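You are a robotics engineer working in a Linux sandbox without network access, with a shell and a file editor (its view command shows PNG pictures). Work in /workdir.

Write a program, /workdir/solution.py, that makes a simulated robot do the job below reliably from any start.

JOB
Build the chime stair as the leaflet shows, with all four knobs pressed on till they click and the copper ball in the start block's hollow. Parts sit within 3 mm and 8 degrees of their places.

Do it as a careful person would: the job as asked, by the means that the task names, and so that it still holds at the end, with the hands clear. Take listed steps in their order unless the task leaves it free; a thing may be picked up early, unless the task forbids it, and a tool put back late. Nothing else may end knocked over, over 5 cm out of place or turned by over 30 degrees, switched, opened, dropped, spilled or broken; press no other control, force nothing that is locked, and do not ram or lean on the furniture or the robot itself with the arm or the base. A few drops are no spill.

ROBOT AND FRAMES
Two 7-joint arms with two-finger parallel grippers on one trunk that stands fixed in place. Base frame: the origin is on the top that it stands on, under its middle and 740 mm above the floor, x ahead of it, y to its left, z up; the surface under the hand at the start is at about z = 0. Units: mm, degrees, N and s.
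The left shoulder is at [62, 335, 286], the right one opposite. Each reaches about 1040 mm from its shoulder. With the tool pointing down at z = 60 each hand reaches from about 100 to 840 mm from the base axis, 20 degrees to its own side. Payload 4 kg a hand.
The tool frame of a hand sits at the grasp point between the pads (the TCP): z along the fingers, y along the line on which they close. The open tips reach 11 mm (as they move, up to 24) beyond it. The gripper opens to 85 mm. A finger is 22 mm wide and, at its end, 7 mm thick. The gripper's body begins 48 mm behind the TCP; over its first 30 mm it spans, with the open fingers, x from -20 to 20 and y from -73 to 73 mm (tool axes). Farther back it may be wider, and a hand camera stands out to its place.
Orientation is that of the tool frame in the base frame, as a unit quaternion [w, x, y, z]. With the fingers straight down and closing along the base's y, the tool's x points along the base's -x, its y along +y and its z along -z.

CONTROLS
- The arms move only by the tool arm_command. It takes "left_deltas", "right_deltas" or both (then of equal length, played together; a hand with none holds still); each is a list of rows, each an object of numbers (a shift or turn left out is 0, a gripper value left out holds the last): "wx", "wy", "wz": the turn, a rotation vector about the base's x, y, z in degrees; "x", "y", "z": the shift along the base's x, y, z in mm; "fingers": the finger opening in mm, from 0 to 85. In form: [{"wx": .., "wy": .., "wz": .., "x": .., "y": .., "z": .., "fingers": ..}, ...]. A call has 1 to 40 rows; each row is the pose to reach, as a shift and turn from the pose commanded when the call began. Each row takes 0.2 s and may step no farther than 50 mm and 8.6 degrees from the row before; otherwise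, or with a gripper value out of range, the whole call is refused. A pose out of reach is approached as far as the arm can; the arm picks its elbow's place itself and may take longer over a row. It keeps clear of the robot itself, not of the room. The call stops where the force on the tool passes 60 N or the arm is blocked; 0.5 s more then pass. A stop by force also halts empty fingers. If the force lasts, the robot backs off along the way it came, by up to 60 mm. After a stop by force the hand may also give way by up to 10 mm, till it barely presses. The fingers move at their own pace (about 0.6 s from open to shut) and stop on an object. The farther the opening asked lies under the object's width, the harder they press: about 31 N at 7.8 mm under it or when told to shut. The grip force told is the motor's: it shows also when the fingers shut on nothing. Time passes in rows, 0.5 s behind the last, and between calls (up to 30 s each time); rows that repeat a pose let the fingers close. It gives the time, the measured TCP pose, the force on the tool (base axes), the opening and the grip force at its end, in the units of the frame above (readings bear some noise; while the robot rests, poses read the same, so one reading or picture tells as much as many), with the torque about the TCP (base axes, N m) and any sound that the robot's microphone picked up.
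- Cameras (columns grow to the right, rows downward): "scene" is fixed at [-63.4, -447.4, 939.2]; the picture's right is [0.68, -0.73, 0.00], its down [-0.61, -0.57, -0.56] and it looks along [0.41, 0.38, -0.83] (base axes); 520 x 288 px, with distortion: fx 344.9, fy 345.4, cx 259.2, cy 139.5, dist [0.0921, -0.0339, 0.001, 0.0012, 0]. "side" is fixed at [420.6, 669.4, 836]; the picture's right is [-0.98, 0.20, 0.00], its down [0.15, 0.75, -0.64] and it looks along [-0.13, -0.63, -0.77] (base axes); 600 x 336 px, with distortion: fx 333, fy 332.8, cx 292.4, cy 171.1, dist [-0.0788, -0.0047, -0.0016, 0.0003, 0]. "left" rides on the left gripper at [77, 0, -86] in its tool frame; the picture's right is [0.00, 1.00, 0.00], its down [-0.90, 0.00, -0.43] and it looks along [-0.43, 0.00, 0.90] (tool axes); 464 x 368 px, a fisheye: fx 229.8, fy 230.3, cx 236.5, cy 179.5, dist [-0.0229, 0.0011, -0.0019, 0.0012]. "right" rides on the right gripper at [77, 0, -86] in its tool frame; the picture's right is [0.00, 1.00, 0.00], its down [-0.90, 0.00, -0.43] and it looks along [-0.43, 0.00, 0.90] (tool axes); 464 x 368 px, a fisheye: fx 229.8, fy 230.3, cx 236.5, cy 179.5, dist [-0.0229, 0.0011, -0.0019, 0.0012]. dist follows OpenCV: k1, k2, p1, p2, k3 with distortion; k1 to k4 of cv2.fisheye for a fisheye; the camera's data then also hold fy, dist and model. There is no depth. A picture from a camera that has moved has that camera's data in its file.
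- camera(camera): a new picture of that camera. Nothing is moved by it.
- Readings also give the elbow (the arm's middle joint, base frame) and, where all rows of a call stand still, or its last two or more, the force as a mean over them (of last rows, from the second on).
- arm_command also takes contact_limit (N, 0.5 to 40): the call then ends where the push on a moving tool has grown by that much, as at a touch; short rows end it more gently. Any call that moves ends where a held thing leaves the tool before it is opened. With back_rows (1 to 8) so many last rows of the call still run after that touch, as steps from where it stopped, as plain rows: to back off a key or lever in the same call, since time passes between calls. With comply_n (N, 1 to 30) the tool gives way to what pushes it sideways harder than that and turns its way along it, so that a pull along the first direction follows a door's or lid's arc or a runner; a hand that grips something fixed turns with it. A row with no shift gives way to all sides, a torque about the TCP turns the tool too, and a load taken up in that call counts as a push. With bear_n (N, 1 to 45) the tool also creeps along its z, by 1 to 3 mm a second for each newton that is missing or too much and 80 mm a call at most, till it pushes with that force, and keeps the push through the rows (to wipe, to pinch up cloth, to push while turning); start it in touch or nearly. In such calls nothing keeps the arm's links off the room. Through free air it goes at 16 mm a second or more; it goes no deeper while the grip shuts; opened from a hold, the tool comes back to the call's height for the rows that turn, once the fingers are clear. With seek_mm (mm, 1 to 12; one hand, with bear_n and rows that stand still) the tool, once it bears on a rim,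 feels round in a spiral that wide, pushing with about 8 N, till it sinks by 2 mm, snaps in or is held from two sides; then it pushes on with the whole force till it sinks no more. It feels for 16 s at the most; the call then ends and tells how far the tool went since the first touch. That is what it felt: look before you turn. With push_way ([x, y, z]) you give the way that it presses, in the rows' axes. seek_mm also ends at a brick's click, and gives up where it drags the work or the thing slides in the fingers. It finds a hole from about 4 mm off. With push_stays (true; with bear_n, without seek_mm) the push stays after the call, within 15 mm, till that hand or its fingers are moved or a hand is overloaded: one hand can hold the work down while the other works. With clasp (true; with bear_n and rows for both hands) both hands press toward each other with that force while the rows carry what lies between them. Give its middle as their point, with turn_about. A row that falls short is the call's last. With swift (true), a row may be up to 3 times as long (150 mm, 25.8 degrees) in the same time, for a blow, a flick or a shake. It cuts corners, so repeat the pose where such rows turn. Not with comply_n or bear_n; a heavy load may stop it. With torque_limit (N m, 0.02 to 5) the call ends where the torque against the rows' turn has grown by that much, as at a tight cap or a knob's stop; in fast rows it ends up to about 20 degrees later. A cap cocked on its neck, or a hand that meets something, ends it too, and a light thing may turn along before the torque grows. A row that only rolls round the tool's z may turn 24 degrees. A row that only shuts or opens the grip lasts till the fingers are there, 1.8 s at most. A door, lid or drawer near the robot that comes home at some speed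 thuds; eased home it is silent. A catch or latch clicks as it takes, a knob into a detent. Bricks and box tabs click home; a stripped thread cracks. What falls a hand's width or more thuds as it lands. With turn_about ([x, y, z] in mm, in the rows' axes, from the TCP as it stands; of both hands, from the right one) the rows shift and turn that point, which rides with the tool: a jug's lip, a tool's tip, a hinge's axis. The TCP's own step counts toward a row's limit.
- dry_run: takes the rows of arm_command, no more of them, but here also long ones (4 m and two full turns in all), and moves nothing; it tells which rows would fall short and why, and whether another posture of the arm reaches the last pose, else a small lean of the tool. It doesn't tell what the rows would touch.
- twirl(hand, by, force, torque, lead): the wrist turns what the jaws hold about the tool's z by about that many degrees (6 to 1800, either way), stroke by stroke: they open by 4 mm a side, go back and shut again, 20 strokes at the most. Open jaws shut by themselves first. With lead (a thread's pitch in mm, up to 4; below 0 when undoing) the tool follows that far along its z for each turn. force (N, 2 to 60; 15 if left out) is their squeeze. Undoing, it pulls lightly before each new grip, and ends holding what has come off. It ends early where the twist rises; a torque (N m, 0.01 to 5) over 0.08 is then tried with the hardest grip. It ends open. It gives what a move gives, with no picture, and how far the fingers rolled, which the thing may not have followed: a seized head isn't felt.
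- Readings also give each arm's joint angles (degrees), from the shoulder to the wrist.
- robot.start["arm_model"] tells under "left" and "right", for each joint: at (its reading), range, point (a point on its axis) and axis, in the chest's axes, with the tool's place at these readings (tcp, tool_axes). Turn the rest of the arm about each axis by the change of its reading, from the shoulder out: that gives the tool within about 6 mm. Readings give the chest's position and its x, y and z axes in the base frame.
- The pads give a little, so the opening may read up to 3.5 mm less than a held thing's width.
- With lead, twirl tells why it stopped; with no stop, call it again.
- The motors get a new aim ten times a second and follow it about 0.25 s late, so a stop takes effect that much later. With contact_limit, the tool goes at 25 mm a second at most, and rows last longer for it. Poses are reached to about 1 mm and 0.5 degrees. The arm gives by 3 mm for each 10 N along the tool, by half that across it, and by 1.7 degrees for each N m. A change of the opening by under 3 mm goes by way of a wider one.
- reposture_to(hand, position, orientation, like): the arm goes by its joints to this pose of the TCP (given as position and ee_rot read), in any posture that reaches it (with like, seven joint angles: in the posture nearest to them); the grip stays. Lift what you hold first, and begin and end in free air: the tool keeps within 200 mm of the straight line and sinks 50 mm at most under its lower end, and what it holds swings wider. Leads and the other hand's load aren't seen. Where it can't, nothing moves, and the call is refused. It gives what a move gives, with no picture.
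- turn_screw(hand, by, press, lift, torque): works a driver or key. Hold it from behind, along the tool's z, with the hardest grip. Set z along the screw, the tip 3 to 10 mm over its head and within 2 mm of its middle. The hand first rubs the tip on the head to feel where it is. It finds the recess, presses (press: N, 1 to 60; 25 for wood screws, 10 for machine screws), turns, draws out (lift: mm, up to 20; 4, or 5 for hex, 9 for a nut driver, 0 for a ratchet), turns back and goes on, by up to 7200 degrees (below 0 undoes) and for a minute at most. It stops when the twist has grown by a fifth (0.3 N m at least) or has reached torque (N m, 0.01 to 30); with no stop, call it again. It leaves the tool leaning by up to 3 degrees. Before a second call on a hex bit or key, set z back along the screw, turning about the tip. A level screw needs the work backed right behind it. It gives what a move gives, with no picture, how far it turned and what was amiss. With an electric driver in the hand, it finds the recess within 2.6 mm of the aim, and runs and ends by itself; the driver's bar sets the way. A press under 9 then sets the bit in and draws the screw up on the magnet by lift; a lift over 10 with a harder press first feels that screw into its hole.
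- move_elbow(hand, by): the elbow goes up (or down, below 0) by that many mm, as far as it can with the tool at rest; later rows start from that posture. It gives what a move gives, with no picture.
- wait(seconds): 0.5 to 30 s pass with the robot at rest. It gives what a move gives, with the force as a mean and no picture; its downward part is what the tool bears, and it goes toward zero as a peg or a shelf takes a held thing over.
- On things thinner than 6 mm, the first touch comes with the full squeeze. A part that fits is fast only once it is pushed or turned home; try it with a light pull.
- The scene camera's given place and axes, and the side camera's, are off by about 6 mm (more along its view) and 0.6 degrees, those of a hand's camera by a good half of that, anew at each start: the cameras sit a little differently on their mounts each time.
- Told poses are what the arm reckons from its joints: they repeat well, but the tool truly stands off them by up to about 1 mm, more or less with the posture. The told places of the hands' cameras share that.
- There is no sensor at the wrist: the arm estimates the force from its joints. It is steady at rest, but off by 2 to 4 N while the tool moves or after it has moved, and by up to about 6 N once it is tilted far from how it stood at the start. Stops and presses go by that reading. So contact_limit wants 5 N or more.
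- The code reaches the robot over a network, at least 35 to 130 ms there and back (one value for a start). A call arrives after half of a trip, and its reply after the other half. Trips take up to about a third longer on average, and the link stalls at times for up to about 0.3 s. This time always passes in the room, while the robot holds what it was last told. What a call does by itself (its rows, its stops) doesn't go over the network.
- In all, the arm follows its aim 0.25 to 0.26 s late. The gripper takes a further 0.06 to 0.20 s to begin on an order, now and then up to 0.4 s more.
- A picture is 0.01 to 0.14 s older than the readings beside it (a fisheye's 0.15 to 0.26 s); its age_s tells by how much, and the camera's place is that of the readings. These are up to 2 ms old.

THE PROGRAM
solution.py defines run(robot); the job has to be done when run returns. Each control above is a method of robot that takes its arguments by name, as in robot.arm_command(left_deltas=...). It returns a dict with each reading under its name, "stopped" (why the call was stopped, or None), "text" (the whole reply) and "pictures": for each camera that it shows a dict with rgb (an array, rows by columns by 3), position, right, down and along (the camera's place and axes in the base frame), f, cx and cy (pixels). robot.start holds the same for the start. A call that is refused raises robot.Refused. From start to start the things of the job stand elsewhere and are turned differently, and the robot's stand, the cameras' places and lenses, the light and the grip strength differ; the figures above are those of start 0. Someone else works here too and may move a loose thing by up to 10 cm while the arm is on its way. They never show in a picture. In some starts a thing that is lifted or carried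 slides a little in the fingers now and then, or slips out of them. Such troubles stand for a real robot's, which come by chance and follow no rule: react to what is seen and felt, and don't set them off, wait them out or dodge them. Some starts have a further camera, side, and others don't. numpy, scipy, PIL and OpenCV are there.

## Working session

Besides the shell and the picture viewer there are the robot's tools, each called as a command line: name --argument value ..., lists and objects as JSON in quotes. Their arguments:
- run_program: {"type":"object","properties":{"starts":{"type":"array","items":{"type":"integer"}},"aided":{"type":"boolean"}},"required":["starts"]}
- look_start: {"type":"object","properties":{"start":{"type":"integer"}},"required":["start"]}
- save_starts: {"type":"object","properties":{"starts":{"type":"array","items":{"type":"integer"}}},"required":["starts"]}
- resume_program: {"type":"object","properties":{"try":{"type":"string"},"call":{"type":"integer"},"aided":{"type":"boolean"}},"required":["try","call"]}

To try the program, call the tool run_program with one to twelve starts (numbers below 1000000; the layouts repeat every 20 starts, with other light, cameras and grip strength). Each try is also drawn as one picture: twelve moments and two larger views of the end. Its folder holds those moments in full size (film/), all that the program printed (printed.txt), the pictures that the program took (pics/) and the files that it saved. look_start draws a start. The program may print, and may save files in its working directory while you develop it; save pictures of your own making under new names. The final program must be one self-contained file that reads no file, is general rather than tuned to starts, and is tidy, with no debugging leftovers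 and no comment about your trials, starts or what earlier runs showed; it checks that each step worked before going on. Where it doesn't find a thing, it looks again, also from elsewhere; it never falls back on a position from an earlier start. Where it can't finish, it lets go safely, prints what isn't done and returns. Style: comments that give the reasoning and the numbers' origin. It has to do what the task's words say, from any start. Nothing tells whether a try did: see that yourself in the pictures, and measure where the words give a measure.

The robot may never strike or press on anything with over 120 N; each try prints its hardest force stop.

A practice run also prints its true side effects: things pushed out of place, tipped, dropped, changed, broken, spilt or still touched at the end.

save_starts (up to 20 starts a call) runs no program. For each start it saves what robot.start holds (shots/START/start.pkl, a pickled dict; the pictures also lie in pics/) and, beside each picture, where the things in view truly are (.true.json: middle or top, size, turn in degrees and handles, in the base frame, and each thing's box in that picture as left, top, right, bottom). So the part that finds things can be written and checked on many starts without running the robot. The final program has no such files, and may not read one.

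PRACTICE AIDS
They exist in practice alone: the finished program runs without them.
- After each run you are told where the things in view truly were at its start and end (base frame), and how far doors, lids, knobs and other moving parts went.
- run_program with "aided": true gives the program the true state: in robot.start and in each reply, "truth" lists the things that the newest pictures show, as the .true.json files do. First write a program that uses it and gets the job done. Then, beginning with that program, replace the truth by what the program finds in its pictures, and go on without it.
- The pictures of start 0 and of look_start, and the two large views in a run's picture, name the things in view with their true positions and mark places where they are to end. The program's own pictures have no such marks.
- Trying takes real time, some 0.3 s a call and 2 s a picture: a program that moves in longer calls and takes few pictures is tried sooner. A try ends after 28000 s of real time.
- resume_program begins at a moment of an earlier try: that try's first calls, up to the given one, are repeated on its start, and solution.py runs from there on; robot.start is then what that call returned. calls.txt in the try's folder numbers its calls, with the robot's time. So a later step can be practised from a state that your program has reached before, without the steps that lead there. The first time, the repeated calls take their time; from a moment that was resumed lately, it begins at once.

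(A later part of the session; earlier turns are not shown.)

```bash
cd /workdir; cat src/e_parts.py src/f_scene.py
```

```text
# ---------------------------------------------------------------- parts

# A way to hold a part: the tool's pose in the part's frame, the part's width between the pads,
# and what it costs against the best way. A deep grip is the safest, as a part may slide in the
# fingers; where it leaves them no room at the seat, the part is let go `short` above that.
# `tag` is the same for grips that differ only by a turn that leaves the part looking the same.
Grip = collections.namedtuple('Grip', 'T width short cost tag')

LEANS = (0, -15, 15, -25, 25, -35, 35, -45, 45)     # about the line on which the fingers close


def bite(lean, depth, aside):
    """How far from the pads' ends they meet a point, if it is `aside` of their middle and their
    lowest corner is `depth` under it. They are 22 wide."""
    lean = math.radians(lean)
    return (depth - 11 * abs(math.sin(lean)) + aside * math.sin(lean)) / math.cos(lean)


def make_grip(tag, point, facing, lean, width, depth, aside=0.0, short=0.0, cost=0.0):
    back = bite(lean, depth, aside) - tip_reach(width)
    T = downward(*point, facing) @ pose(wy=lean) @ pose(aside, 0, back)
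    return Grip(T, width, short, cost + abs(lean) / 8, tag)


def patch(radius):
    """Points 1 mm apart on a disc."""
    points = np.mgrid[-9:10, -9:10, 0:1].reshape(3, -1).T
    return points[norm(points, axis=1) < radius]


HOLE_SPOTS = patch(5.3)
HOLE = 1.1 * (norm(HOLE_SPOTS, axis=1) < 3)     # 6 wide, and a third as bright as the face round it


class Part:
    """`lead` is how far a part slides home after it first meets its seat."""

    waits_at = None         # the height of its fixture; None for what lies about
    rise = 24               # the last look before the grip is taken from this much higher
    leans = LEANS[:3]       # with which it may be built in
    crown = None            # where closed fingers press it home, if it is let go short of that
    waist = 0.0             # the height of the middle about which a round part may be turned

    # For when it has fallen:
    ups = (Z,)              # those of its directions that can point up as it lies on the table
    looks = None            # how many of these, from the first on, look unlike each other
    sections = ()           # where the pads can meet it: point, line of closing, width, depths
    steady = True           # it stays upright on the bare table
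    asides = (0,)           # how far off their middle they may do so
    flips = [np.eye(4)]     # the turns that leave most or all of its edges as they were
    faces = ()              # the poses of the faces that bear a mark
    spots = mark = None     # points on such a face, and how dark they are

    def __init__(self, name, shape, lead, goal=None):
        self.name, self.shape, self.lead, self.goal = name, shape, lead, goal
        self.rests = [shape.lying(up) for up in self.ups]
        self.T = None                       # where it lies loose, if that is known
        self.sure = False                   # it was seen there clearly, or from two sides
        self.seat = None                    # its pose on the base, once it is built in
        self.grip = None                    # while it is held: how,
        self.taken = self.held = None       # and its pose in the tool's frame, at first and now
        self.last_seen = pose(350)
        self.strayed = False                # it has fallen, and may lie anyhow
        self.views = []                     # if so, the pictures of it as it lies
        self.takes = []                     # (arm, grip, its pose) of each time it was taken

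    def target(self):
        """Its place, in the base's frame."""
        return self.goal

    def grips(self, facings, lean):
        """The grips for taking it upright and building it in."""
        raise NotImplementedError

    def spare_grips(self, T):
        """The grips for moving it or turning it over, as it lies at T."""
        grips, body, up = [], Solids([(self.shape, np.eye(4))]), T[2, :3]
        for point, line, width, depths in self.sections:
            if abs(up @ line) > 0.6:
                continue
            top = unit(up - (up @ line) * line)
            frame = placed(point, Rotation.from_matrix(np.array([np.cross(line, top), line, top]).T))
            for facing, lean, depth, aside in itertools.product((0, 180), LEANS, depths, self.asides):
                if bite(lean, depth, aside) > 1:
                    cost = 4 * abs(up @ line) + abs(aside) / 8 + 6 / (1 + bite(lean, depth, aside))
                    grip = make_grip(len(grips), (0, 0, 0), facing, lean, width, depth, aside, 0, cost)
                    grip = grip._replace(T=frame @ grip.T)
                    if body.clearance(apply(grip.T, hand_shape(width + OPEN_BY).skin), 3) >= 3:
                        grips.append(grip)
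        return grips

    def evidence(self, T, solids):
        """What speaks for a pose besides its edges. It was last seen like that: a long part rolls
        over easily, but hardly goes end over end. Its mark shows: from afar that keeps a quarter
        of its strength, and a blank face gives under a tenth."""
        total = -turned(T, self.last_seen) / 4500
        if (long := self.shape.long) is not None:
            total += 0.05 * (T[:3, :3] @ long) @ (self.last_seen[:3, :3] @ long)
        for view, face in itertools.product(self.views[-3:], self.faces * (self.mark is not None)):
            shades = [view.shade(self.spots + shift, T @ face, solids) for shift in patch(1.5)]
            if all(shade is not None for shade in shades):
                mark = self.mark - self.mark.mean()
                strength = (np.array(shades) @ mark).max() / (mark @ mark)
                total += (strength - 0.15) * (200 / norm(view.eye - (T @ face)[:3, 3])) ** 2
        return total

    def grudge(self, arm, grip):
        """What a grip costs for being like those that went wrong where the part now lies."""
        return sum((arm is other) + 4 * (norm(grip.T[:3, 3] - bad.T[:3, 3]) < 3
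                                         and abs(grip.T[:3, 1] @ bad.T[:3, 1]) > 0.9)
                   for other, bad, T in self.takes if apart(T, self.T) < 5 and turned(T, self.T) < 8)


class Stringer(Part):
    waits_at, rise = TRAY_FLOOR, 48
    ups = (Z, Y, -Y)
    sections = [(((k - 2.5) * 27.1, 0, step_top(k) / 2 + 6), Z, step_top(k) + 12, (4.5,))
                for k in (5, 4, 2)]         # from its underside to the tip of a pin
    sections += [((x, 0, z), Y, 12, (16, 8)) for x, z in ((-13.5, 34), (-54, 46), (40, 18))]

    def __init__(self, groove):
        super().__init__('stringer', stringer_shape(), BASE_TOP - SEAT, groove)

    def grips(self, facings, lean):
        """Over its centre of mass; the camera sees more of it from the low end."""
        return [make_grip((facing, lean), (-13.5, 0, 34), facing, lean, 12, 16, cost=facing / 180)
                for facing in (0, 180)]


class Bar(Part):
    waits_at, crown = RAILS, (0, 0, 5)
    ups, looks = (Z, X, -X, -Z), 2
    sections = [((0, y, 2.5), *across) for y in (-44, 44, 0)
                for across in ((X, 22, (8, 1.3)), (Z, 5, (9, 3)))]
    flips = turns_about((0, 0, 2.5), 180 * X, 180 * Y, 180 * Z)
    faces, spots = [pose(z=5)], patch(8.3)          # its letter is learned when it is taken

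    def __init__(self, colour, stringers):
        self.step, self.stringers = list(BAR_COLOURS).index(colour), stringers
        super().__init__(colour + ' bar', bar_shape(self.step, *BAR_COLOURS[colour]), 12 - WASHER)

    def target(self):
        pin = ((self.step - 2.5) * 27.1, 0, step_top(self.step) + WASHER)
        right, left = sorted((apply(s.seat, pin) for s in self.stringers), key=lambda p: p[1])
        return pose(*(left + right) / 2, wz=bearing(left - right) - 90)

    def grips(self, facings, lean):
        """One finger comes down over the next lower bar, which is 3 mm under this one."""
        return [make_grip((facing, lean, under), (0, 0, 2.5), facing, lean, 22, 2.5 + under,
                          short=max(0, under - 1.2), cost=(7 - under) / 2)
                for facing in (90, -90) for under in (7, 1, -1.2)]


class EndPiece(Part):
    """The start block or the end box. Each has two posts for the fences."""

    def __init__(self, name, shape, x, length, height, post):
        on_posts = (-POST - 3, 0, -length / 2 - abs(post[0]))      # and on the far edge of its top
        self.ups = (Z, X, -X, Y, -Y, unit(on_posts * np.array([np.sign(-post[0]), 1, 1])))
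        super().__init__(name, shape, BASE_TOP - SEAT, pose(x, 0, SEAT))
        self.length, self.height, self.post = length, height, post
        self.depth = min(height - 9, 24)
        self.rise = self.depth + 14
        self.flips = turns_about((0, 0, height / 2), 180 * X, 180 * Y, 180 * Z, 90 * Z, -90 * Z)
        self.sections = [((0, 0, max(14, height - 20)), *across, (18, 12))
                         for across in ((X, length), (Y, 50))]

    def collar(self, side):
        """The foot of one of its posts, in the base's frame."""
        return apply(self.seat, (self.post[0], 16 * side, self.post[1]))

    def grips(self, facings, lean):
        """The camera sees it best from outside the stair. In place there is no room for a finger
        between it and the bars, so a grip along its length (tag None) serves only to move it."""
        point, depth = (0, 0, self.height - self.depth / 2), self.depth / 2
        outward = bearing(self.goal[:3, 3])
        across = [make_grip((turn, lean), point, outward + turn, lean, 50, depth, cost=turn / 180)
                  for turn in (0, 180)]
        return across + [make_grip(None, point, facing, lean, self.length, depth)
                         for facing in (90, 270)]


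class Fence(Part):
    waits_at, rise, crown = 10.0, 30, (0, 0, 40)
    ups, steady = (RAIL[:3, 2], Y, -Y), False
    sections = [(apply(RAIL, x * X), (RAIL @ pose(wx=roll))[:3, 1], 8, (5.5,))
                for x in (-73, 73, 0) for roll in range(0, 180, 30)]
    flips = [RAIL @ pose(wy=turn) @ pose(wx=roll) @ inv(RAIL)
             for turn in (0, 180) for roll in range(0, 360, 90)]
    faces, spots, mark = EYE_FACES, HOLE_SPOTS, HOLE

    def __init__(self, side, block, box):
        super().__init__('fence', fence_shape(), POST)
        self.side, self.block, self.box = side, block, box

    def target(self):
        high, low = self.block.collar(self.side), self.box.collar(self.side)
        return pose(*((high + low) / 2)[:2], low[2], wz=bearing(low - high))

    def grips(self, facings, lean):
        """Over the middle of a bar, so that the tips clear the next higher one, and off the
        rail's middle towards the camera, so that this sees an eye from above."""
        return [make_grip((facing, lean, depth), apply(RAIL, x * X), facing, lean, 8, depth - 0.4,
                          short=max(0, depth - 5), cost=(14 - depth) / 2)
                for x, facing in ((14, 0), (-14, 180)) for depth in (14, 9.5, 4.5)
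                if bite(lean, depth, 0) > 4]


class Round(Part):
    """A part that can be taken from any side. `shoulder` is how far above its waist the pads
    still find its full width."""

    def grips(self, facings, lean):
        """Off-centre and shallow grips are for when it lies against something, or the hand has
        to lean. Less than 2.5 mm on the pads would be within the errors of arm and camera."""
        grips = []
        for depth, aside in itertools.product(self.depths, (0, -4, 4, -5.5, 5.5, -7, 7)):
            margin = bite(lean, depth, aside) + self.shoulder
            cost = abs(aside) / 4 + 5 * (1 - margin / (self.depths[0] + self.shoulder))
            tag = (depth, aside, lean if self.shoulder else 0)
            grips += [make_grip(tag, self.waist * Z, facing, lean, self.width, depth, aside,
                                self.short(depth), cost) for facing in facings if margin > 2.5]
        return grips

    def short(self, depth):
        return 0


class Ball(Round):
    width, waist, shoulder, depths = 12.7, 6.35, 0, (5.0, 3.2)
    leans = LEANS[:1]

    def __init__(self, block):
        super().__init__('ball', Sphere(self.waist, COPPER), HOLLOW)
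        self.block = block

    def target(self):
        return self.block.seat @ pose(-12, 0, self.block.height - HOLLOW)

    def short(self, depth):
        """The tips stop 1 mm over the block."""
        return depth - self.waist + HOLLOW + 1


class Knob(Round):
    width, waist, shoulder, depths = 15, 9.0, 4, (7.5, 4.5, 1.0)
    ups, looks = (Z, *map(spoke, range(0, 360, 30)), -Z), 2
    sections = [((0, 0, 6.5), spoke(angle), 15, (6, 5)) for angle in range(0, 180, 30)]
    sections += [((0, 0, 6.5), Z, 13, (6,))]
    asides = (0, -4, 4, -7, 7)
    flips = turns_about((0, 0, 6.5), 180 * Y)
    faces, spots, mark = [pose(wx=180)], HOLE_SPOTS, HOLE

    def __init__(self, piece, side):
        super().__init__('knob', knob_shape(), POST - EYE_HEIGHT)
        self.piece, self.side = piece, side

    def target(self):
        return pose(*self.piece.collar(self.side) + EYE_HEIGHT * Z)


# ---------------------------------------------------------------- the table and what is on it

SEEN = 0.5              # a thing counts as seen if this share of its edge points is met
SURE = 0.72             # shadows and the leaflet's drawings may meet up to this share by chance

# How far off a guess may be: for a first find, for a thing on a known floor, and for the base.
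# Height and tilt are left as free as the arm's own errors need.
ROUGH = (10, 10, 4, 0.5, 0.5, 4)
STANDING = (4, 4, 0.5, 0.15, 0.15, 4)
WORK = (2, 2, 0.8, 0.15, 0.15, 0.7)
ANYHOW = (10, 10, 10, 6, 6, 6)
IN_HAND = (3, 3, 3, 2, 2, 2)


class Scene:
    """What is known of the things on the table."""

    def __init__(self):
        stringers = [Stringer(groove) for groove in GROOVES]
        # From the low end upward, so that the fingers always have a free step beside them.
        bars = [Bar(colour, stringers) for colour in reversed(BAR_COLOURS)]
        block = EndPiece('start block', block_shape(), -106, 44, 78, (8, 84.7))
        box = EndPiece('end box', box_shape(), 106, 42, 25, (-8, 27.7))
        self.ball = Ball(block)
        self.parts = [*stringers, *bars, block, box, self.ball,         # the leaflet's order
                      *(Fence(side, block, box) for side in (-1, 1)),
                      *(Knob(piece, side) for piece in (block, box) for side in (-1, 1))]
        self.base = self.corner = None
        self.fixtures = [(mounts_shape(), np.eye(4))]
        self.trays = []
        self.ruled_out = []                 # (kind of part, pose) of what only looked like one

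    def stair(self, without=None):
        """The base with the parts that are built in, as one shape."""
        shape = base_shape()
        for part in self.parts:
            if part.seat is not None and part is not without:
                shape.add(part.shape, part.seat)
        return shape

    def around(self, without=None):
        """Everything known but the stair, as (shape, pose) pairs."""
        loose = [(p.shape, p.T) for p in self.parts if p.T is not None and p is not without]
        return self.fixtures + self.trays + loose

    def everything(self, without=None):
        stair = [] if self.base is None else [(self.stair(without), self.base)]
        return self.around(without) + stair

    def floor(self, T):
        """The height of the surface under a pose."""
        floors = [(tray.solids[0][1], at, TRAY_FLOOR) for tray, at in self.trays]
        for half, at, z in floors:
            if (np.abs(apply(inv(at), T[:3, 3])[:2]) < half[:2]).all():
                return z
        return 0.0

    def facings(self):
        """Directions to try for the hand: all round, and exactly along the base and the trays."""
        along = [heading(T) for T in [self.base] + [at for _, at in self.trays]]
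        return [*range(0, 360, 20), *(yaw + turn for yaw in along for turn in range(0, 360, 90))]

    def free_places(self, part, rest):
        """The poses in which a part can lie like `rest` on the table or in a tray, 28 mm clear
        of all else. The places are 50 mm apart or more, and the handiest comes first."""
        relief, skin = Relief(self.everything(part), 28), apply(rest, part.shape.skin)
        size, (x_end, y_end) = norm(skin[:, :2], axis=1).max() + 70, self.corner[:2, 3]
        spots = [pose(x, y) for x in np.arange(150 + size, x_end - size, 20)
                 for y in np.arange(y_end + size, self.base[1, 3] + 450, 20)]
        spots.sort(key=lambda T: apart(T, part.last_seen) + 2 * apart(T, self.base))
        skins = {yaw: apply(pose(wz=yaw), skin[::1 + len(skin) // 200]) for yaw in range(0, 360, 30)}
        places = []
        for spot in spots:
            if all(apart(spot, T) > 50 for T in places[::-1]):
                z = self.floor(spot)
                places += [raised(spot, z) @ pose(wz=yaw) @ rest for yaw, points in skins.items()
                           if relief.under(points + spot[:3, 3]).max() < z + 0.5]
        return places

    def refit(self, shape, T, views, others, spread=STANDING, thorough=False):
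        """Fit a shape from T; gives (share, pose). To be thorough, try also what a sweep might
        mistake for it: its quarter turns and, if it is long, shifts along its length."""
        def trial(start):
            guess = Guess(start, spread, inv(start) @ pose(*apply(start, shape.middle)))
            share, = fit(views, [(shape, guess)], others, reaches=(6, 4, 2.5, 1.5))
            if shape.hue is not None:       # red, orange and yellow lie only 25 degrees apart
                miss = np.nanmin([180, *(view.hue_miss(shape, guess.T) for view in views)])
                share *= math.exp(-(miss / (22 if shape.hue < 90 else 60)) ** 4)
            return share, guess.T

        turns = range(90, shape.period * thorough, 90)
        best = max([trial(T), *(trial(T @ pose(wz=turn)) for turn in turns)], key=by_first)
        if thorough and shape.long is not None and SEEN - 0.15 < best[0]:
            shifts = [best[1] @ pose(*far * shape.long) for far in (-28, -19, -10, 10, 19, 28)]
            best = max([best, *map(trial, shifts)], key=by_first)
        return best

    def find(self, shape, views, z, others, spread=STANDING, centre=None, radius=300, **options):
        """Where the views show a shape, best first, as (share, pose). z None: on the floor."""
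        found, tried = [], []
        for view in views:
            middle = view.tool[:2, 3] if centre is None else centre
            for T in view.sweep(shape, middle, radius, 2 if z is None else z, **options):
                if all(apart(T, other) > 3 for other in tried):
                    tried.append(T)
                    start = levelled(T, self.floor(T) if z is None else z)
                    found.append(self.refit(shape, start, views, others, spread, 'yaws' not in options))
        found.sort(key=lambda entry: -entry[0])
        distinct = []
        for share, T in found:
            if share > SEEN and all(apart(T, other) > 12 for _, other in distinct):
                distinct.append((share, T))
        note('find', [(round(s, 2), numbers(T)[:3].round(1).tolist(), round(heading(T), 1)) for s, T in distinct[:6]], 'next', [round(s, 2) for s, _ in found if s <= SEEN][:1])  #DBG
        return distinct

    def spot(self, part, views, **where):
        """Look in these views for a part, and for those of its twins that aren't known yet.
        A long shape matches in many places along one part, so more places are tried for it."""
        twins = [p for p in self.parts if p.name == part.name and p.T is None and p.seat is None]
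        twins.sort(key=lambda p: p is not part)
        keep = 3 + len(twins) * (1 if part.shape.long is None else 4)
        note('spot', part.name)  #DBG
        for z in dict.fromkeys([part.waits_at, None]):
            for share, T in self.find(part.shape, views, z, self.everything(), keep=keep, **where):
                if twins and self.has_room(twins[0], T) and not self.is_ruled_out(part, T):
                    twin = twins.pop(0)
                    flipped = part.shape.period == 180 and T[:2, 0] @ twin.last_seen[:2, 0] < 0
                    twin.T, twin.sure = T @ pose(wz=180 * flipped), share > SURE
                    if isinstance(part, Fence) and z:
                        self.fixtures.append((fence_stand_shape(), T))
            if part.T is not None:
                return True
        return False

    def has_room(self, part, T):
        """A part can't reach into other things by more than the errors of measuring. This is
        also what tells a knob from the foot of a fence's peg, which looks just like one."""
        solids, skin = Solids(self.everything(part)), apply(T, part.shape.skin)
        core = solids.clearance(skin.mean(0)[None], 5)
        return solids.clearance(skin, 0) > -3 and core > (4.5 if isinstance(part, Round) else 1)

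    def sight(self, part, view, thorough=False):
        """Measure a part anew: somebody may have moved it. A part that was surely there stays
        as it is, if the view of it is blocked."""
        before, others = part.T, self.everything(part)
        if part.strayed:
            part.views.append(view)
            T = self.locate(part, before)
            share = T is not None  #DBG
        else:
            share, T = self.refit(part.shape, before, [view], others, STANDING, thorough)
            T = T if share > SEEN and self.has_room(part, T) else None
        note('sight', part.name, round(float(share), 2), *([] if T is None else [numbers(inv(before) @ T), numbers(T)]))  #DBG
        shown(view, [(part.shape, before if T is None else T)], others)  #DBG
        if T is None and part.sure and Solids(others).screen(part.shape, before, view.eye):
            return
        if T is None:
            self.forget(part)
            if not part.strayed:
                self.spot(part, [view], centre=before[:2, 3], radius=130)
            raise Trouble('it is not where it was')
        part.T, part.last_seen, part.sure = T, before, True
        if apart(T, before) > 8 or turned(T, before) > 8:
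            raise Trouble('it lies otherwise than it seemed')
        if isinstance(part, Bar) and not part.strayed:
            mark = view.shade(part.spots, T @ part.faces[0], Solids(others))
            part.mark = part.mark if mark is None else mark

    def forget(self, part):
        self.ruled_out.append((part.name, part.T))
        part.T, part.last_seen = None, part.T

    def glimpses(self, part, view, centre, radius):
        """Where one view seems to show a part that may lie anyhow, and on anything. Gives the
        likeliest first, as (share, pose, the pose if it lay flat on the floor there)."""
        others, found = self.everything(part), []
        rests = [(rest, z) for rest in part.rests[:part.looks] for z in (4, 45, 85)]
        for rest, z in rests + [(np.eye(4), part.waits_at)] * bool(part.waits_at):
            shape = Shape(period=360 if tilt(rest) else part.shape.period)
            shape.add(part.shape, rest)
            for T in view.sweep(shape, centre, radius, z, keep=3):
                flat = levelled(T, z if z == part.waits_at else self.floor(T)) @ rest
                if not self.is_ruled_out(part, flat):
                    found.append((*self.refit(part.shape, T @ rest, [view], others, ANYHOW), flat))
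        seat = self.base @ part.target() if part.takes else None        # it may have fallen home
        if seat is not None and norm(seat[:2, 3] - centre[:2]) < radius:
            found.append((*self.refit(part.shape, seat, [view], others), seat))
        return sorted(found, key=lambda entry: -entry[0])

    def locate(self, part, hint):
        """Measure a fallen part near `hint` in the last three pictures of it; None if they don't
        show it. It has to rest on something, and lies flat unless there is a prop under it. If
        there is, one picture leaves its distance in doubt, so that is tried in steps."""
        shape, views, others = part.shape, part.views[-3:], self.everything(part)
        solids, relief = Solids(others), Relief(others, 4)

        def trial(start, spread, bonus=0.0):
            share, T = self.refit(shape, start, views, others, spread)
            skin = apply(T, shape.skin)
            if spread is ANYHOW and relief.under(skin).max() < self.floor(T) + 1:
                bonus -= 0.12
            gap = solids.clearance(skin, 10)
            if part.takes and apart(T, self.base @ part.target()) < 4:  # the solids have no hollows
                gap = max(gap, 0)
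            return share + bonus - max(0, abs(gap) - 2.5) / 20, T, spread

        glimpses = self.glimpses(part, views[-1], apply(hint, shape.middle), 45)
        trials = [trial(hint, STANDING, 0.03)]
        trials += [trial(turn @ flat, STANDING, 0.05) for _, _, flat in glimpses[:12]
                   for turn in turns_about(apply(flat, shape.middle), 180 * Z)]
        for T in [hint] + [T for _, T, _ in glimpses[:4]] if len(views) > 1 else []:
            sight = unit(apply(T, shape.middle) - views[-1].eye)
            trials += [trial(pose(*far * sight) @ T, ANYHOW) for far in range(-36, 37, 18)]
        if isinstance(part, Knob):          # it is too small for a sweep to tell how it lies
            T = max(trials, key=by_first)[1]
            spot = pose(*apply(T, shape.middle)[:2], self.floor(T))
            trials += [trial(spot @ pose(wz=yaw) @ rest, STANDING, 0.05)
                       for rest in part.rests[:part.looks] for yaw in range(0, 180, 30)]
        share, T, spread = max(trials, key=by_first)
        note('locate', part.name, round(share, 2), apply(T, shape.middle), round(tilt(T)), spread)  #DBG
        if share < SEEN:
            return None
        trials = [trial(T @ flip, spread) for flip in part.flips]
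        note('flips', [(round(s, 2), round(part.evidence(T, solids), 2), round(tilt(T))) for s, T, _ in trials])  #DBG
        T = max(trials, key=lambda entry: entry[0] + part.evidence(entry[1], solids))[1]
        if not shape.period and T[:3, 2] @ hint[:3, 2] > 0.85:      # its spin doesn't show
            T = T @ pose(wz=heading(inv(T) @ hint))
        return T

    def is_ruled_out(self, part, T):
        return any(name == part.name and apart(T, at) < 10 for name, at in self.ruled_out)
```

```bash
cd /workdir; cat src/g_move.py src/h_plan.py
```

```text
# ---------------------------------------------------------------- moving about

CRUISE = 140.0          # an empty hand stays this high: the finished stair stands 127 tall
HEADROOM = 20.0         # under what is carried; it may slide down in the fingers by half of that


class Mover:
    """Moves the arms over the table. One waits aside while the other works."""

    def __init__(self, robot):
        self.scene = Scene()
        self.left, self.right = self.arms = Arm(robot, 'left'), Arm(robot, 'right')

    def other(self, arm):
        return self.right if arm is self.left else self.left

    def parking(self, arm):
        """Out of the other arm's way, and with a view of its own tray."""
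        if arm is self.left:
            return downward(370, max(self.scene.base[1, 3] + 380, 400), 260, -90)
        return downward(330, min(self.scene.base[1, 3] - 360, -330), 260, 90)

    def obstacles(self, arm, without=None, now=False):
        """What an arm has to keep clear of: right now, or once the other one is parked."""
        other = self.other(arm)
        if other.parked or not now:
            body = other.body(self.parking(other), idle_hand_shape())
        else:
            body = other.body(other.T, hand_shape(round(other.gap)))
            if other.load:
                body.append((other.load.shape, other.T @ other.load.held))
        return Solids(self.scene.everything(without) + body)

    def park(self, arm):
        if not arm.parked and not arm.load:
            self.cross(arm, self.parking(arm), 85)
            arm.parked = True

    def travel(self, arm, goal, gap=None):
        self.park(self.other(arm))
        arm.parked = False
        self.cross(arm, goal, gap)

    def cross(self, arm, goal, gap):
        """Up and across, to `goal` or as far over it as the things there ask. An empty hand
        takes the opening `gap` once it is up."""
        skin = hand_shape(round(max(arm.gap, gap or 0))).skin
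        if arm.load:
            skin = np.vstack([skin, apply(arm.load.held, arm.load.shape.skin)])
        start, *stops, end = self.route(arm, goal, skin)
        if start[2, 3] > arm.T[2, 3] + 2 and arm.move(start):
            raise Trouble('the hand caught on something')
        if gap is not None and abs(gap - arm.gap) > 2:
            arm.command(np.zeros((1, 6)), fingers=gap)
        for stop in stops:
            arm.swing(stop)
        if end[2, 3] < arm.T[2, 3] - 10 and arm.move(end):
            raise Trouble('the hand caught on something')

    def route(self, arm, goal, skin):
        """Poses from over the hand to over `goal`; it swings through all but the first and the
        last. The joints turn evenly, so the hand goes in an arc round the shoulder, or in two by
        way of a point beside it. A load may slip: it goes in short stretches, each no higher
        than it must be, and round the stair rather than over it."""
        relief, solids = Relief(self.scene.everything(), 16), self.obstacles(arm, now=True)
        least, stride = (HEADROOM, 70) if arm.load else (CRUISE, 400)

        def rise(T):
            points = apply(T, skin)
            return (np.maximum(relief.under(points) + HEADROOM, least) - points[:, 2]).max()

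        def track(joints, count):
            return [arm.links(q)[2] for a, b in zip(joints, joints[1:])
                    for q in np.linspace(a, b, count, endpoint=False)] + [arm.links(joints[-1])[2]]

        start, end = (raised(T, max(0, rise(T))) for T in (arm.T, goal))
        first, last = arm.posture(start), arm.posture(end)
        if last is None:
            raise Trouble('a place is out of reach')
        if first is None:
            start, end = (raised(T, max(0, CRUISE - apply(T, skin)[:, 2].min())) for T in (start, end))
            return [start, end, end]
        middle, ways = arm.links((first + last) / 2)[2], []
        outward = pose(wz=bearing(middle[:3, 3] - arm.shoulder))
        for shift in itertools.product(range(-240, 241, 80), (-160, 0, 160), [0]):
            via = arm.posture(pose(*apply(outward, shift)) @ middle)
            if via is None or abs(via[6] - (first[6] + last[6]) / 2) > 90:
                continue
            poses = [start, *track([first, via, last], 12)[1:-1], end]
            places = np.array([T[:3, 3] for T in poses])
            needs = places[:, 2] + [0, *map(rise, poses[1:-1]), 0]
            needs[[0, -1]] = [T[2, 3] + rise(T) for T in (start, end)]
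            count = norm(np.diff(places[:, :2], axis=0), axis=1).sum() / stride
            count = 2 * math.ceil(count / 2) if any(shift) else math.ceil(count + 0.01)
            marks = np.linspace(0, 24, min(count, 12) + 1).round().astype(int)
            heights = [needs[a:b + 1].max() for a, b in zip([0, *marks], [*marks[1:], 24])]
            heights = np.maximum(heights, [start[2, 3], *[0] * (len(marks) - 2), end[2, 3]])
            stops = [raised(poses[k], z - places[k, 2]) for k, z in zip(marks, heights)]
            # Each mm of the way costs more the farther the load would fall, and on what.
            places[:, 2] = np.interp(range(25), marks, heights)
            places = np.vstack([start[:3, 3], places, end[:3, 3]])
            risk = places[1:, 2] + 100 * (relief.under(places[1:]) > 20) * bool(arm.load)
            ways.append((norm(np.diff(places, axis=0), axis=1) @ risk + 2000 * len(stops), stops))

        best = (math.inf, None)
        for cost, stops in sorted(ways, key=by_first):
            joints = [arm.posture(T) for T in stops]
            if cost < best[0] and all(q is not None for q in joints):
                room = min(solids.clearance(apply(T, skin), 12)
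                           for T in track(joints, 2 + 16 // len(stops))[1:-1])
                best = min(best, (cost + 1e5 * (12 - room), stops), key=by_first)
        if best[1] is None:
            raise Trouble('no way there was found')
        note('route', round(best[0]), [T[:3, 3].round().astype(int).tolist() for T in best[1]])  #DBG
        return best[1] + [end]

    def view_from(self, x, y, suits=None, height=210):
        """A picture from over a place, by whichever hand gets there, as a list of one view or
        none. `suits` tells which positions of the camera will do."""
        for arm in self.arms if y > self.scene.base[1, 3] + 100 else self.arms[::-1]:
            solids = self.obstacles(arm)
            out = unit(np.array([x, y, 0]) - arm.shoulder * [1, 1, 0])
            inward = out * np.sign(400 - apart(pose(x, y), pose(*arm.shoulder)))
            for back, turn, aside in itertools.product(
                    (0, 60, 120), (-90, 90, -140, 140, 0), (0, -130, 130)):
                T = downward(x, y, height, bearing(out) - turn * arm.sign)
                T = pose(*back * inward) @ T @ pose(y=aside)
                if (not suits or suits((T @ CAMERA)[:3, 3])) and arm.room(T, 85, solids, 25) >= 25:
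                    self.travel(arm, T, 85)
                    return [arm.look()]
        return []


# ---------------------------------------------------------------- getting to know the table

class Finder(Mover):
    def survey(self):
        """Find the base and the room, calibrate both cameras on the base, find the parts."""
        scene = self.scene
        for arm in self.arms:
            arm.swing(downward(370, 230 * arm.sign, 260, -90 * arm.sign))
        views = {arm: [arm.look()] for arm in self.arms}
        first = views[self.left] + views[self.right]

        def landmark(name, shape, **where):
            found = scene.find(shape, first, 0, scene.fixtures, ROUGH, **where)
            if not found:
                self.left.swing(downward(330, 30, 280, 180))
                found = scene.find(shape, [self.left.look()], 0, scene.fixtures, ROUGH, **where)
            if not found:
                raise Trouble(f'the {name} was not found')
            return levelled(found[0][1], 0)

        scene.base = landmark('base', base_shape(), centre=(300, 0))
        leaflet = leaflet_shape()
        scene.fixtures.append((leaflet, landmark('leaflet', leaflet, centre=(520, 50), yaws=(0,))))
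        self.right.swing(self.parking(self.right))
        views[self.right].append(self.right.look())
        scene.corner = views[self.right][-1].table_corner()
        if scene.corner is None:
            self.right.swing(raised(self.parking(self.right), 100) @ pose(wz=30))
            scene.corner = self.right.look().table_corner()
            self.right.swing(self.parking(self.right))
        if scene.corner is None:
            raise Trouble("the table's corner was not found")
        scene.fixtures.append((walls_shape(), scene.corner))
        note('corner', scene.corner[:2, 3])  #DBG

        for arm in self.arms:
            views[arm] += self.calibrate(arm)
            self.park(arm)
        views[self.left].append(self.left.look())
        self.take_stock(views[self.left], views[self.right])

    def calibrate(self, arm):
        """The camera sits up to 6 mm and 0.6 degrees off its told place. Seen from three
        sides, the base shows by how much. If they disagree, the base has been moved."""
        scene, shape = self.scene, base_shape()
        for _ in range(3):
            x, y = scene.base[:2, 3]
            out, views = bearing(scene.base[:3, 3] - arm.shoulder), []
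            for turn in (-115, 0, 115):
                self.travel(arm, downward(x, y, 165, out + turn * arm.sign), 85)
                views.append(arm.look())
            base = Guess(scene.base, (10, 10, 0.01, 0.01, 0.01, 3))
            share, = fit(views, [(shape, base)], reaches=(12, 10, 8, 5, 3, 2, 1.5, 1.5),
                         calibrate=True)
            note('calibrated', share, numbers(arm.mount.T), numbers(base.T))  #DBG
            if share > 0.75:
                scene.base = base.T
                return views
            arm.mount.frame = arm.mount.prior
            for _, T in scene.find(shape, [arm.look()], 0, scene.fixtures, ROUGH)[:1]:
                scene.base = levelled(T, 0)
        raise Trouble('the cameras could not be calibrated on the base')

    def take_stock(self, left_views, right_views):
        scene = self.scene
        views = left_views + right_views
        for part in scene.parts:
            if isinstance(part, (Stringer, Bar)) and part.T is None:
                if not scene.spot(part, [left_views[0], left_views[-1]]):
                    scene.spot(part, left_views[1:-1])
            if isinstance(part, Stringer) and part.T is not None:
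                for bar in scene.parts:     # they lie the same way round, letters and all
                    if isinstance(bar, Bar):
                        bar.last_seen = part.T
        # The pale tray hardly shows against the table, but the stringers stand in clips on it.
        stringers = [p.T for p in scene.parts if isinstance(p, Stringer) and p.T is not None]
        if len(stringers) == 2:
            middle = pose(*(stringers[0][:2, 3] + stringers[1][:2, 3]) / 2, wz=heading(stringers[0]))
            scene.trays.append((pale_tray_shape(), middle @ pose(0, -CLIPS)))
        tray = tray_shape()
        for _, T in scene.find(tray, right_views[:3], 0, scene.everything())[:1]:
            scene.trays.append((tray, levelled(T, 0)))
        for kind, pictures in ((Fence, right_views[:2]), (EndPiece, views), (Round, views)):
            for part in scene.parts:
                if isinstance(part, kind) and part.T is None:
                    scene.spot(part, pictures)

    def make_sure(self, wanted):
        """Know where the wanted part lies, and all that are tall enough to be in the hand's way."""
        for part in self.scene.parts:
            needed = part.seat is None and (part is wanted or not isinstance(part, Round))
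            for _ in range(6):
                if part.T is None and needed:
                    self.search(part)
                if part.T is not None and not part.sure:
                    self.look_over(part)
        if wanted.T is None:
            raise Trouble('only things that look like it were found')

    def look_over(self, part):
        """Look at a doubtful part from where nothing hides it, and forget it unless it shows."""
        scene, T = self.scene, part.T
        others = Solids(scene.everything(part))
        views = self.view_from(*T[:2, 3], lambda eye: not others.screen(part.shape, T, eye), 170)
        if not views:
            scene.forget(part)
        for view in views:
            with contextlib.suppress(Trouble):
                scene.sight(part, view, thorough=True)

    def search(self, part):
        """Go over the whole table, from where a part was last known outward. If one of its kind
        has fallen, or it isn't found standing, look for it in every attitude."""
        scene = self.scene
        part.strayed = any(twin.strayed for twin in scene.parts if twin.name == part.name)
        ys = np.arange(scene.corner[1, 3] + 150, scene.base[1, 3] + 560, 190)
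        places = itertools.product((130, 330, 520), ys)
        places = sorted(places, key=lambda place: apart(pose(*place), part.last_seen))
        for _ in range(2):
            for x, y in [part.last_seen[:2, 3], *places]:
                for view in self.view_from(x, y):
                    if self.track_down(part, view) if part.strayed else scene.spot(part, [view], radius=240):
                        return
            part.strayed = True
            scene.ruled_out.clear()
        raise Trouble(f'the {part.name} was not found')

    def track_down(self, part, view):
        """Follow up the two best glimpses of a fallen part with a picture from another side.
        If none shows the face with its mark, or the opposite one, take a third that does."""
        scene, tried = self.scene, []
        glimpses = scene.glimpses(part, view, view.tool[:2, 3], 240)
        glimpses.sort(key=lambda glimpse: min(apart(glimpse[1], part.last_seen), 300) / 2000 - glimpse[0])
        note('glimpses', [(round(s, 2), apply(T, part.shape.middle).round()) for s, T, _ in glimpses[:5]])  #DBG
        for share, hint, flat in glimpses:
            middle = apply(hint, part.shape.middle)
            if share < SEEN - 0.1 or len(tried) > 1 or any(norm((middle - at)[:2]) < 30 for at in tried):
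                continue
            tried.append(middle)
            part.views = [view] + self.view_from(*middle[:2], lambda eye: norm(eye - view.eye) > 120)
            part.T = scene.locate(part, hint)
            if part.T is not None and part.faces:
                face = part.T @ part.faces[0]

                def shows_face(eye):
                    return abs(unit(eye - face[:3, 3]) @ face[:3, 2]) > 0.42

                if not any(shows_face(other.eye) for other in part.views):
                    part.views += self.view_from(*face[:2, 3], shows_face, 170)
                    part.T = scene.locate(part, part.T)
            if part.T is not None:
                shown(part.views[-1], [(part.shape, part.T)], scene.everything(part))  #DBG
                part.sure = True
                return True
            scene.ruled_out.append((part.name, flat))
        return False


# ---------------------------------------------------------------- choosing grips

# `arm` takes the part with the grip `take`. Then it is set down at `place`, or built in with the
# grip `put`; if there is a `meeting`, that is done by the other hand, which takes it over there.
Plan = collections.namedtuple('Plan', 'cost arm take put place meeting', defaults=[None] * 5)

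NO_PLAN = Plan(math.inf)
DETOUR = 5              # the cost of setting a part down on the way and taking it anew
UPRIGHT = 25            # up to this tilt, a part is taken as if it stood
REACH_IN = 95           # a hand comes this far along its axis to take a part from the other


class Planner:
    """Finds the next move for one part. A way is a pair of a cost and a grip."""

    def __init__(self, mover, part):
        self.arms, self.scene, self.part = mover.arms, mover.scene, part
        self.solids = {arm: mover.obstacles(arm, part) for arm in self.arms}
        self.places = {}
        puts = self.ways(self.scene.base @ part.target(), part.leans, seated=True)
        self.puts = {key: way for key, way in puts.items() if key[1] is not None}

    def rate(self, arm, grips, T, seated=False):
        """The best way for each tag, of these grips on the part at T."""
        best = {}
        for grip in sorted(grips, key=lambda grip: grip.cost):
            tool = raised(T @ grip.T, grip.short * seated)
            joints, least = arm.posture(tool), best.get(grip.tag, [math.inf])[0]
            if joints is None:
                continue
            # A wrist near the end of its turn and a stretched arm leave little play.
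            cost = (grip.cost + abs(joints[6]) / 200 + max(0, abs(joints[6]) - 145) / 8
                    + max(0, 55 - joints[3]) / 15)
            if T is self.part.T:
                cost += self.part.grudge(arm, grip)
            if cost < least:
                # Arm and camera err by about 1 mm, so less room than 1.6 is a last resort.
                room = arm.room_to_grip(tool, grip, self.solids[arm])
                cost += 4 * (3 - room) + 20 * max(0, 1.6 - room)
                if room > 0.7 and cost < least:
                    best[grip.tag] = (cost, grip)
        return best

    def ways(self, T, leans, seated=False):
        """The ways to grip the part as it stands at T, by (arm, tag)."""
        facings, ways = np.array(self.scene.facings()) - heading(T), {}
        for arm in self.arms if tilt(T) < UPRIGHT else []:
            for lean in leans:
                rated = self.rate(arm, self.part.grips(facings, lean), T, seated)
                for tag, way in rated.items():
                    ways[arm, tag] = min(way, ways.get((arm, tag), way), key=by_first)
                if isinstance(self.part, Round) and not seated:     # it has hundreds of grips
                    if any(cost < abs(lean) / 8 + 1 for cost, _ in rated.values()):
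                        break
        return ways

    def spare_ways(self, T):
        """The same for a part that has fallen, and lies at T."""
        grips = self.part.spare_grips(T) if self.part.strayed else []
        return {(arm, tag): way for arm in self.arms for tag, way in self.rate(arm, grips, T).items()}

    @staticmethod
    def drop(grip, rest):
        """How far the part is from lying like `rest` when the hand is 1.5 over the floor."""
        tool = rest @ grip.T
        lowest = apply(tool, hand_shape(round(grip.width)).skin)[:, 2].min()
        return max(0, 1.5 - lowest) if abs(tool[2, 1]) < 0.3 else math.inf

    def landings(self, arm, grip, k):
        """The free places at which this grip can easily lay the part down in its k-th rest."""
        part, scene = self.part, self.scene
        drop = self.drop(grip, part.rests[k])
        if k not in self.places:
            self.places[k] = scene.free_places(part, part.rests[k])
        places = [(T, drop) for T in self.places[k] if drop < 9]
        if isinstance(part, Bar) and k == 0:        # on the rails, a deep grip is possible
            places[:0] = [(T @ pose(wz=yaw), 0) for bar in scene.parts for yaw in (0, 180)
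                          if isinstance(bar, Bar) and bar.T is None for _, _, T in bar.takes[:1]
                          if self.solids[arm].clearance(apply(T, bar.shape.skin) + 9 * Z, 6) > 5]
        for T, drop in places:
            if any(cost < grip.cost + 0.7 for cost, _ in self.rate(arm, [grip], raised(T, drop)).values()):
                yield T

    def turn_over(self, T):
        """The best plan to take the part with the hand leaning one way, and to lay it down more
        upright with the hand leaning the other way."""
        part, best = self.part, NO_PLAN
        rests = {k: rest for k, rest in enumerate(part.rests) if tilt(rest) < tilt(T) - 25}
        turns = [(grip.cost + drop / 2 + tilt(rest) / 9 + (180 - tilt(rest @ grip.T)) / 7, grip, k)
                 for grip in part.spare_grips(T) for k, rest in rests.items()
                 if (drop := self.drop(grip, rest)) < 9]
        for (least, grip, k), arm in itertools.product(sorted(turns, key=by_first), self.arms):
            if best.cost < least + 1:
                break
            for cost, _ in self.rate(arm, [grip], T).values():
                for place in itertools.islice(self.landings(arm, grip, k), 1):
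                    best = min(best, Plan(cost + least - grip.cost, arm, grip, grip, place), key=by_first)
        return best

    def meeting(self, giver, take, taker, put):
        """A pose of the part, as low as may be, in which both hands can hold it. Each comes from
        its own side."""
        shape, solids = self.part.shape, Solids(self.scene.everything(self.part))
        across = pose(wx=90 * giver.sign) @ stood(take.T[:3, 2] - put.T[:3, 2]) @ pose(*-shape.middle)
        rolls = sorted((pose(wy=roll) @ across for roll in range(0, 360, 30)),
                       key=lambda T: (T @ take.T)[2, 2] + (T @ put.T)[2, 2])
        for z, roll, x, y, yaw in itertools.product(
                (90, 150, 210, 270), rolls, (460, 380, 300), (0, -90, 90, -180, 180), (0, -30, 30)):
            T = pose(x, y, z, wz=yaw) @ roll
            tools = [(arm, T @ grip.T @ pose(z=-back), grip.width + OPEN_BY)
                     for back in (0, REACH_IN) for arm, grip in ((giver, take), (taker, put))]
            if (all(arm.posture(tool) is not None for arm, tool, _ in tools)
                    and solids.clearance(apply(T, shape.skin), 35) >= 35
                    and all(arm.room(tool, gap, solids, 35) >= 35 for arm, tool, gap in tools)):
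                return T
        return None

    def handover(self, T):
        """A long part can't be rolled upright on the table, as a finger would come under it.
        The best plan to pass it from hand to hand instead."""
        def keep_apart(take, put):
            hand = Solids([(hand_shape(take.width + OPEN_BY), take.T)])
            skin = hand_shape(put.width + OPEN_BY).skin
            return all(hand.clearance(apply(put.T, skin - back * Z), 12) >= 12 for back in (0, 30, 60))

        pairs = [(cost + more, giver, take, taker, put)
                 for (giver, _), (cost, take) in self.spare_ways(T).items()
                 for (taker, _), (more, put) in self.puts.items() if taker is not giver]
        pairs = (pair for pair in sorted(pairs, key=by_first) if keep_apart(pair[2], pair[4]))
        for cost, giver, take, taker, put in itertools.islice(pairs, 10):
            meeting = self.meeting(giver, take, taker, put)
            if meeting is not None:
                return Plan(cost + DETOUR, giver, take, put, None, meeting)
        return NO_PLAN

    def headway(self, T, takes):
        """The best plan that gets the part from T into its place, or at least more upright.
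        Changing arms costs a little."""
        plans = [Plan(cost + self.puts[key][0] + key[0].parked / 2, key[0], grip, self.puts[key][1])
                 for key, (cost, grip) in takes.items() if key in self.puts]
        if plans or not self.part.strayed or tilt(T) < UPRIGHT and self.part.steady:
            return min(plans, key=by_first, default=NO_PLAN)
        return self.turn_over(T) if self.part.shape.long is None else self.handover(T)

    def plan(self):
        """Some parts lie close under a shoulder, or out of the reach of the arm that reaches their
        place, or so that the wrist would run out of turn. They go by way of a free place."""
        part = self.part
        if not self.puts:
            raise Trouble('the hand has no room at its place')
        takes = self.ways(part.T, LEANS)
        best = self.headway(part.T, takes)
        # A detour has to gain something; for a part that isn't standing, any plan is welcome.
        slack = 1.5 if tilt(part.T) < UPRIGHT and part.steady else 1000
        onward = DETOUR + min(cost for cost, _ in self.puts.values()) + slack
        k = np.argmax(np.array(part.ups) @ part.T[2, :3])
        takes = [(cost, arm, grip) for ways in (takes, {} if best.arm else self.spare_ways(part.T))
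                 for (arm, _), (cost, grip) in ways.items()]
        for cost, arm, grip in sorted(takes, key=by_first)[:16]:
            for T in itertools.islice(self.landings(arm, grip, k), 12) if best.cost > cost + onward else []:
                total = cost + DETOUR + self.headway(T, self.ways(T, [0])).cost
                best = min(best, Plan(total, arm, grip, grip, T), key=by_first)
                if best.cost < cost + onward:
                    break
        if best.arm is None:
            raise Trouble('no way to take it was found')
        return best
```

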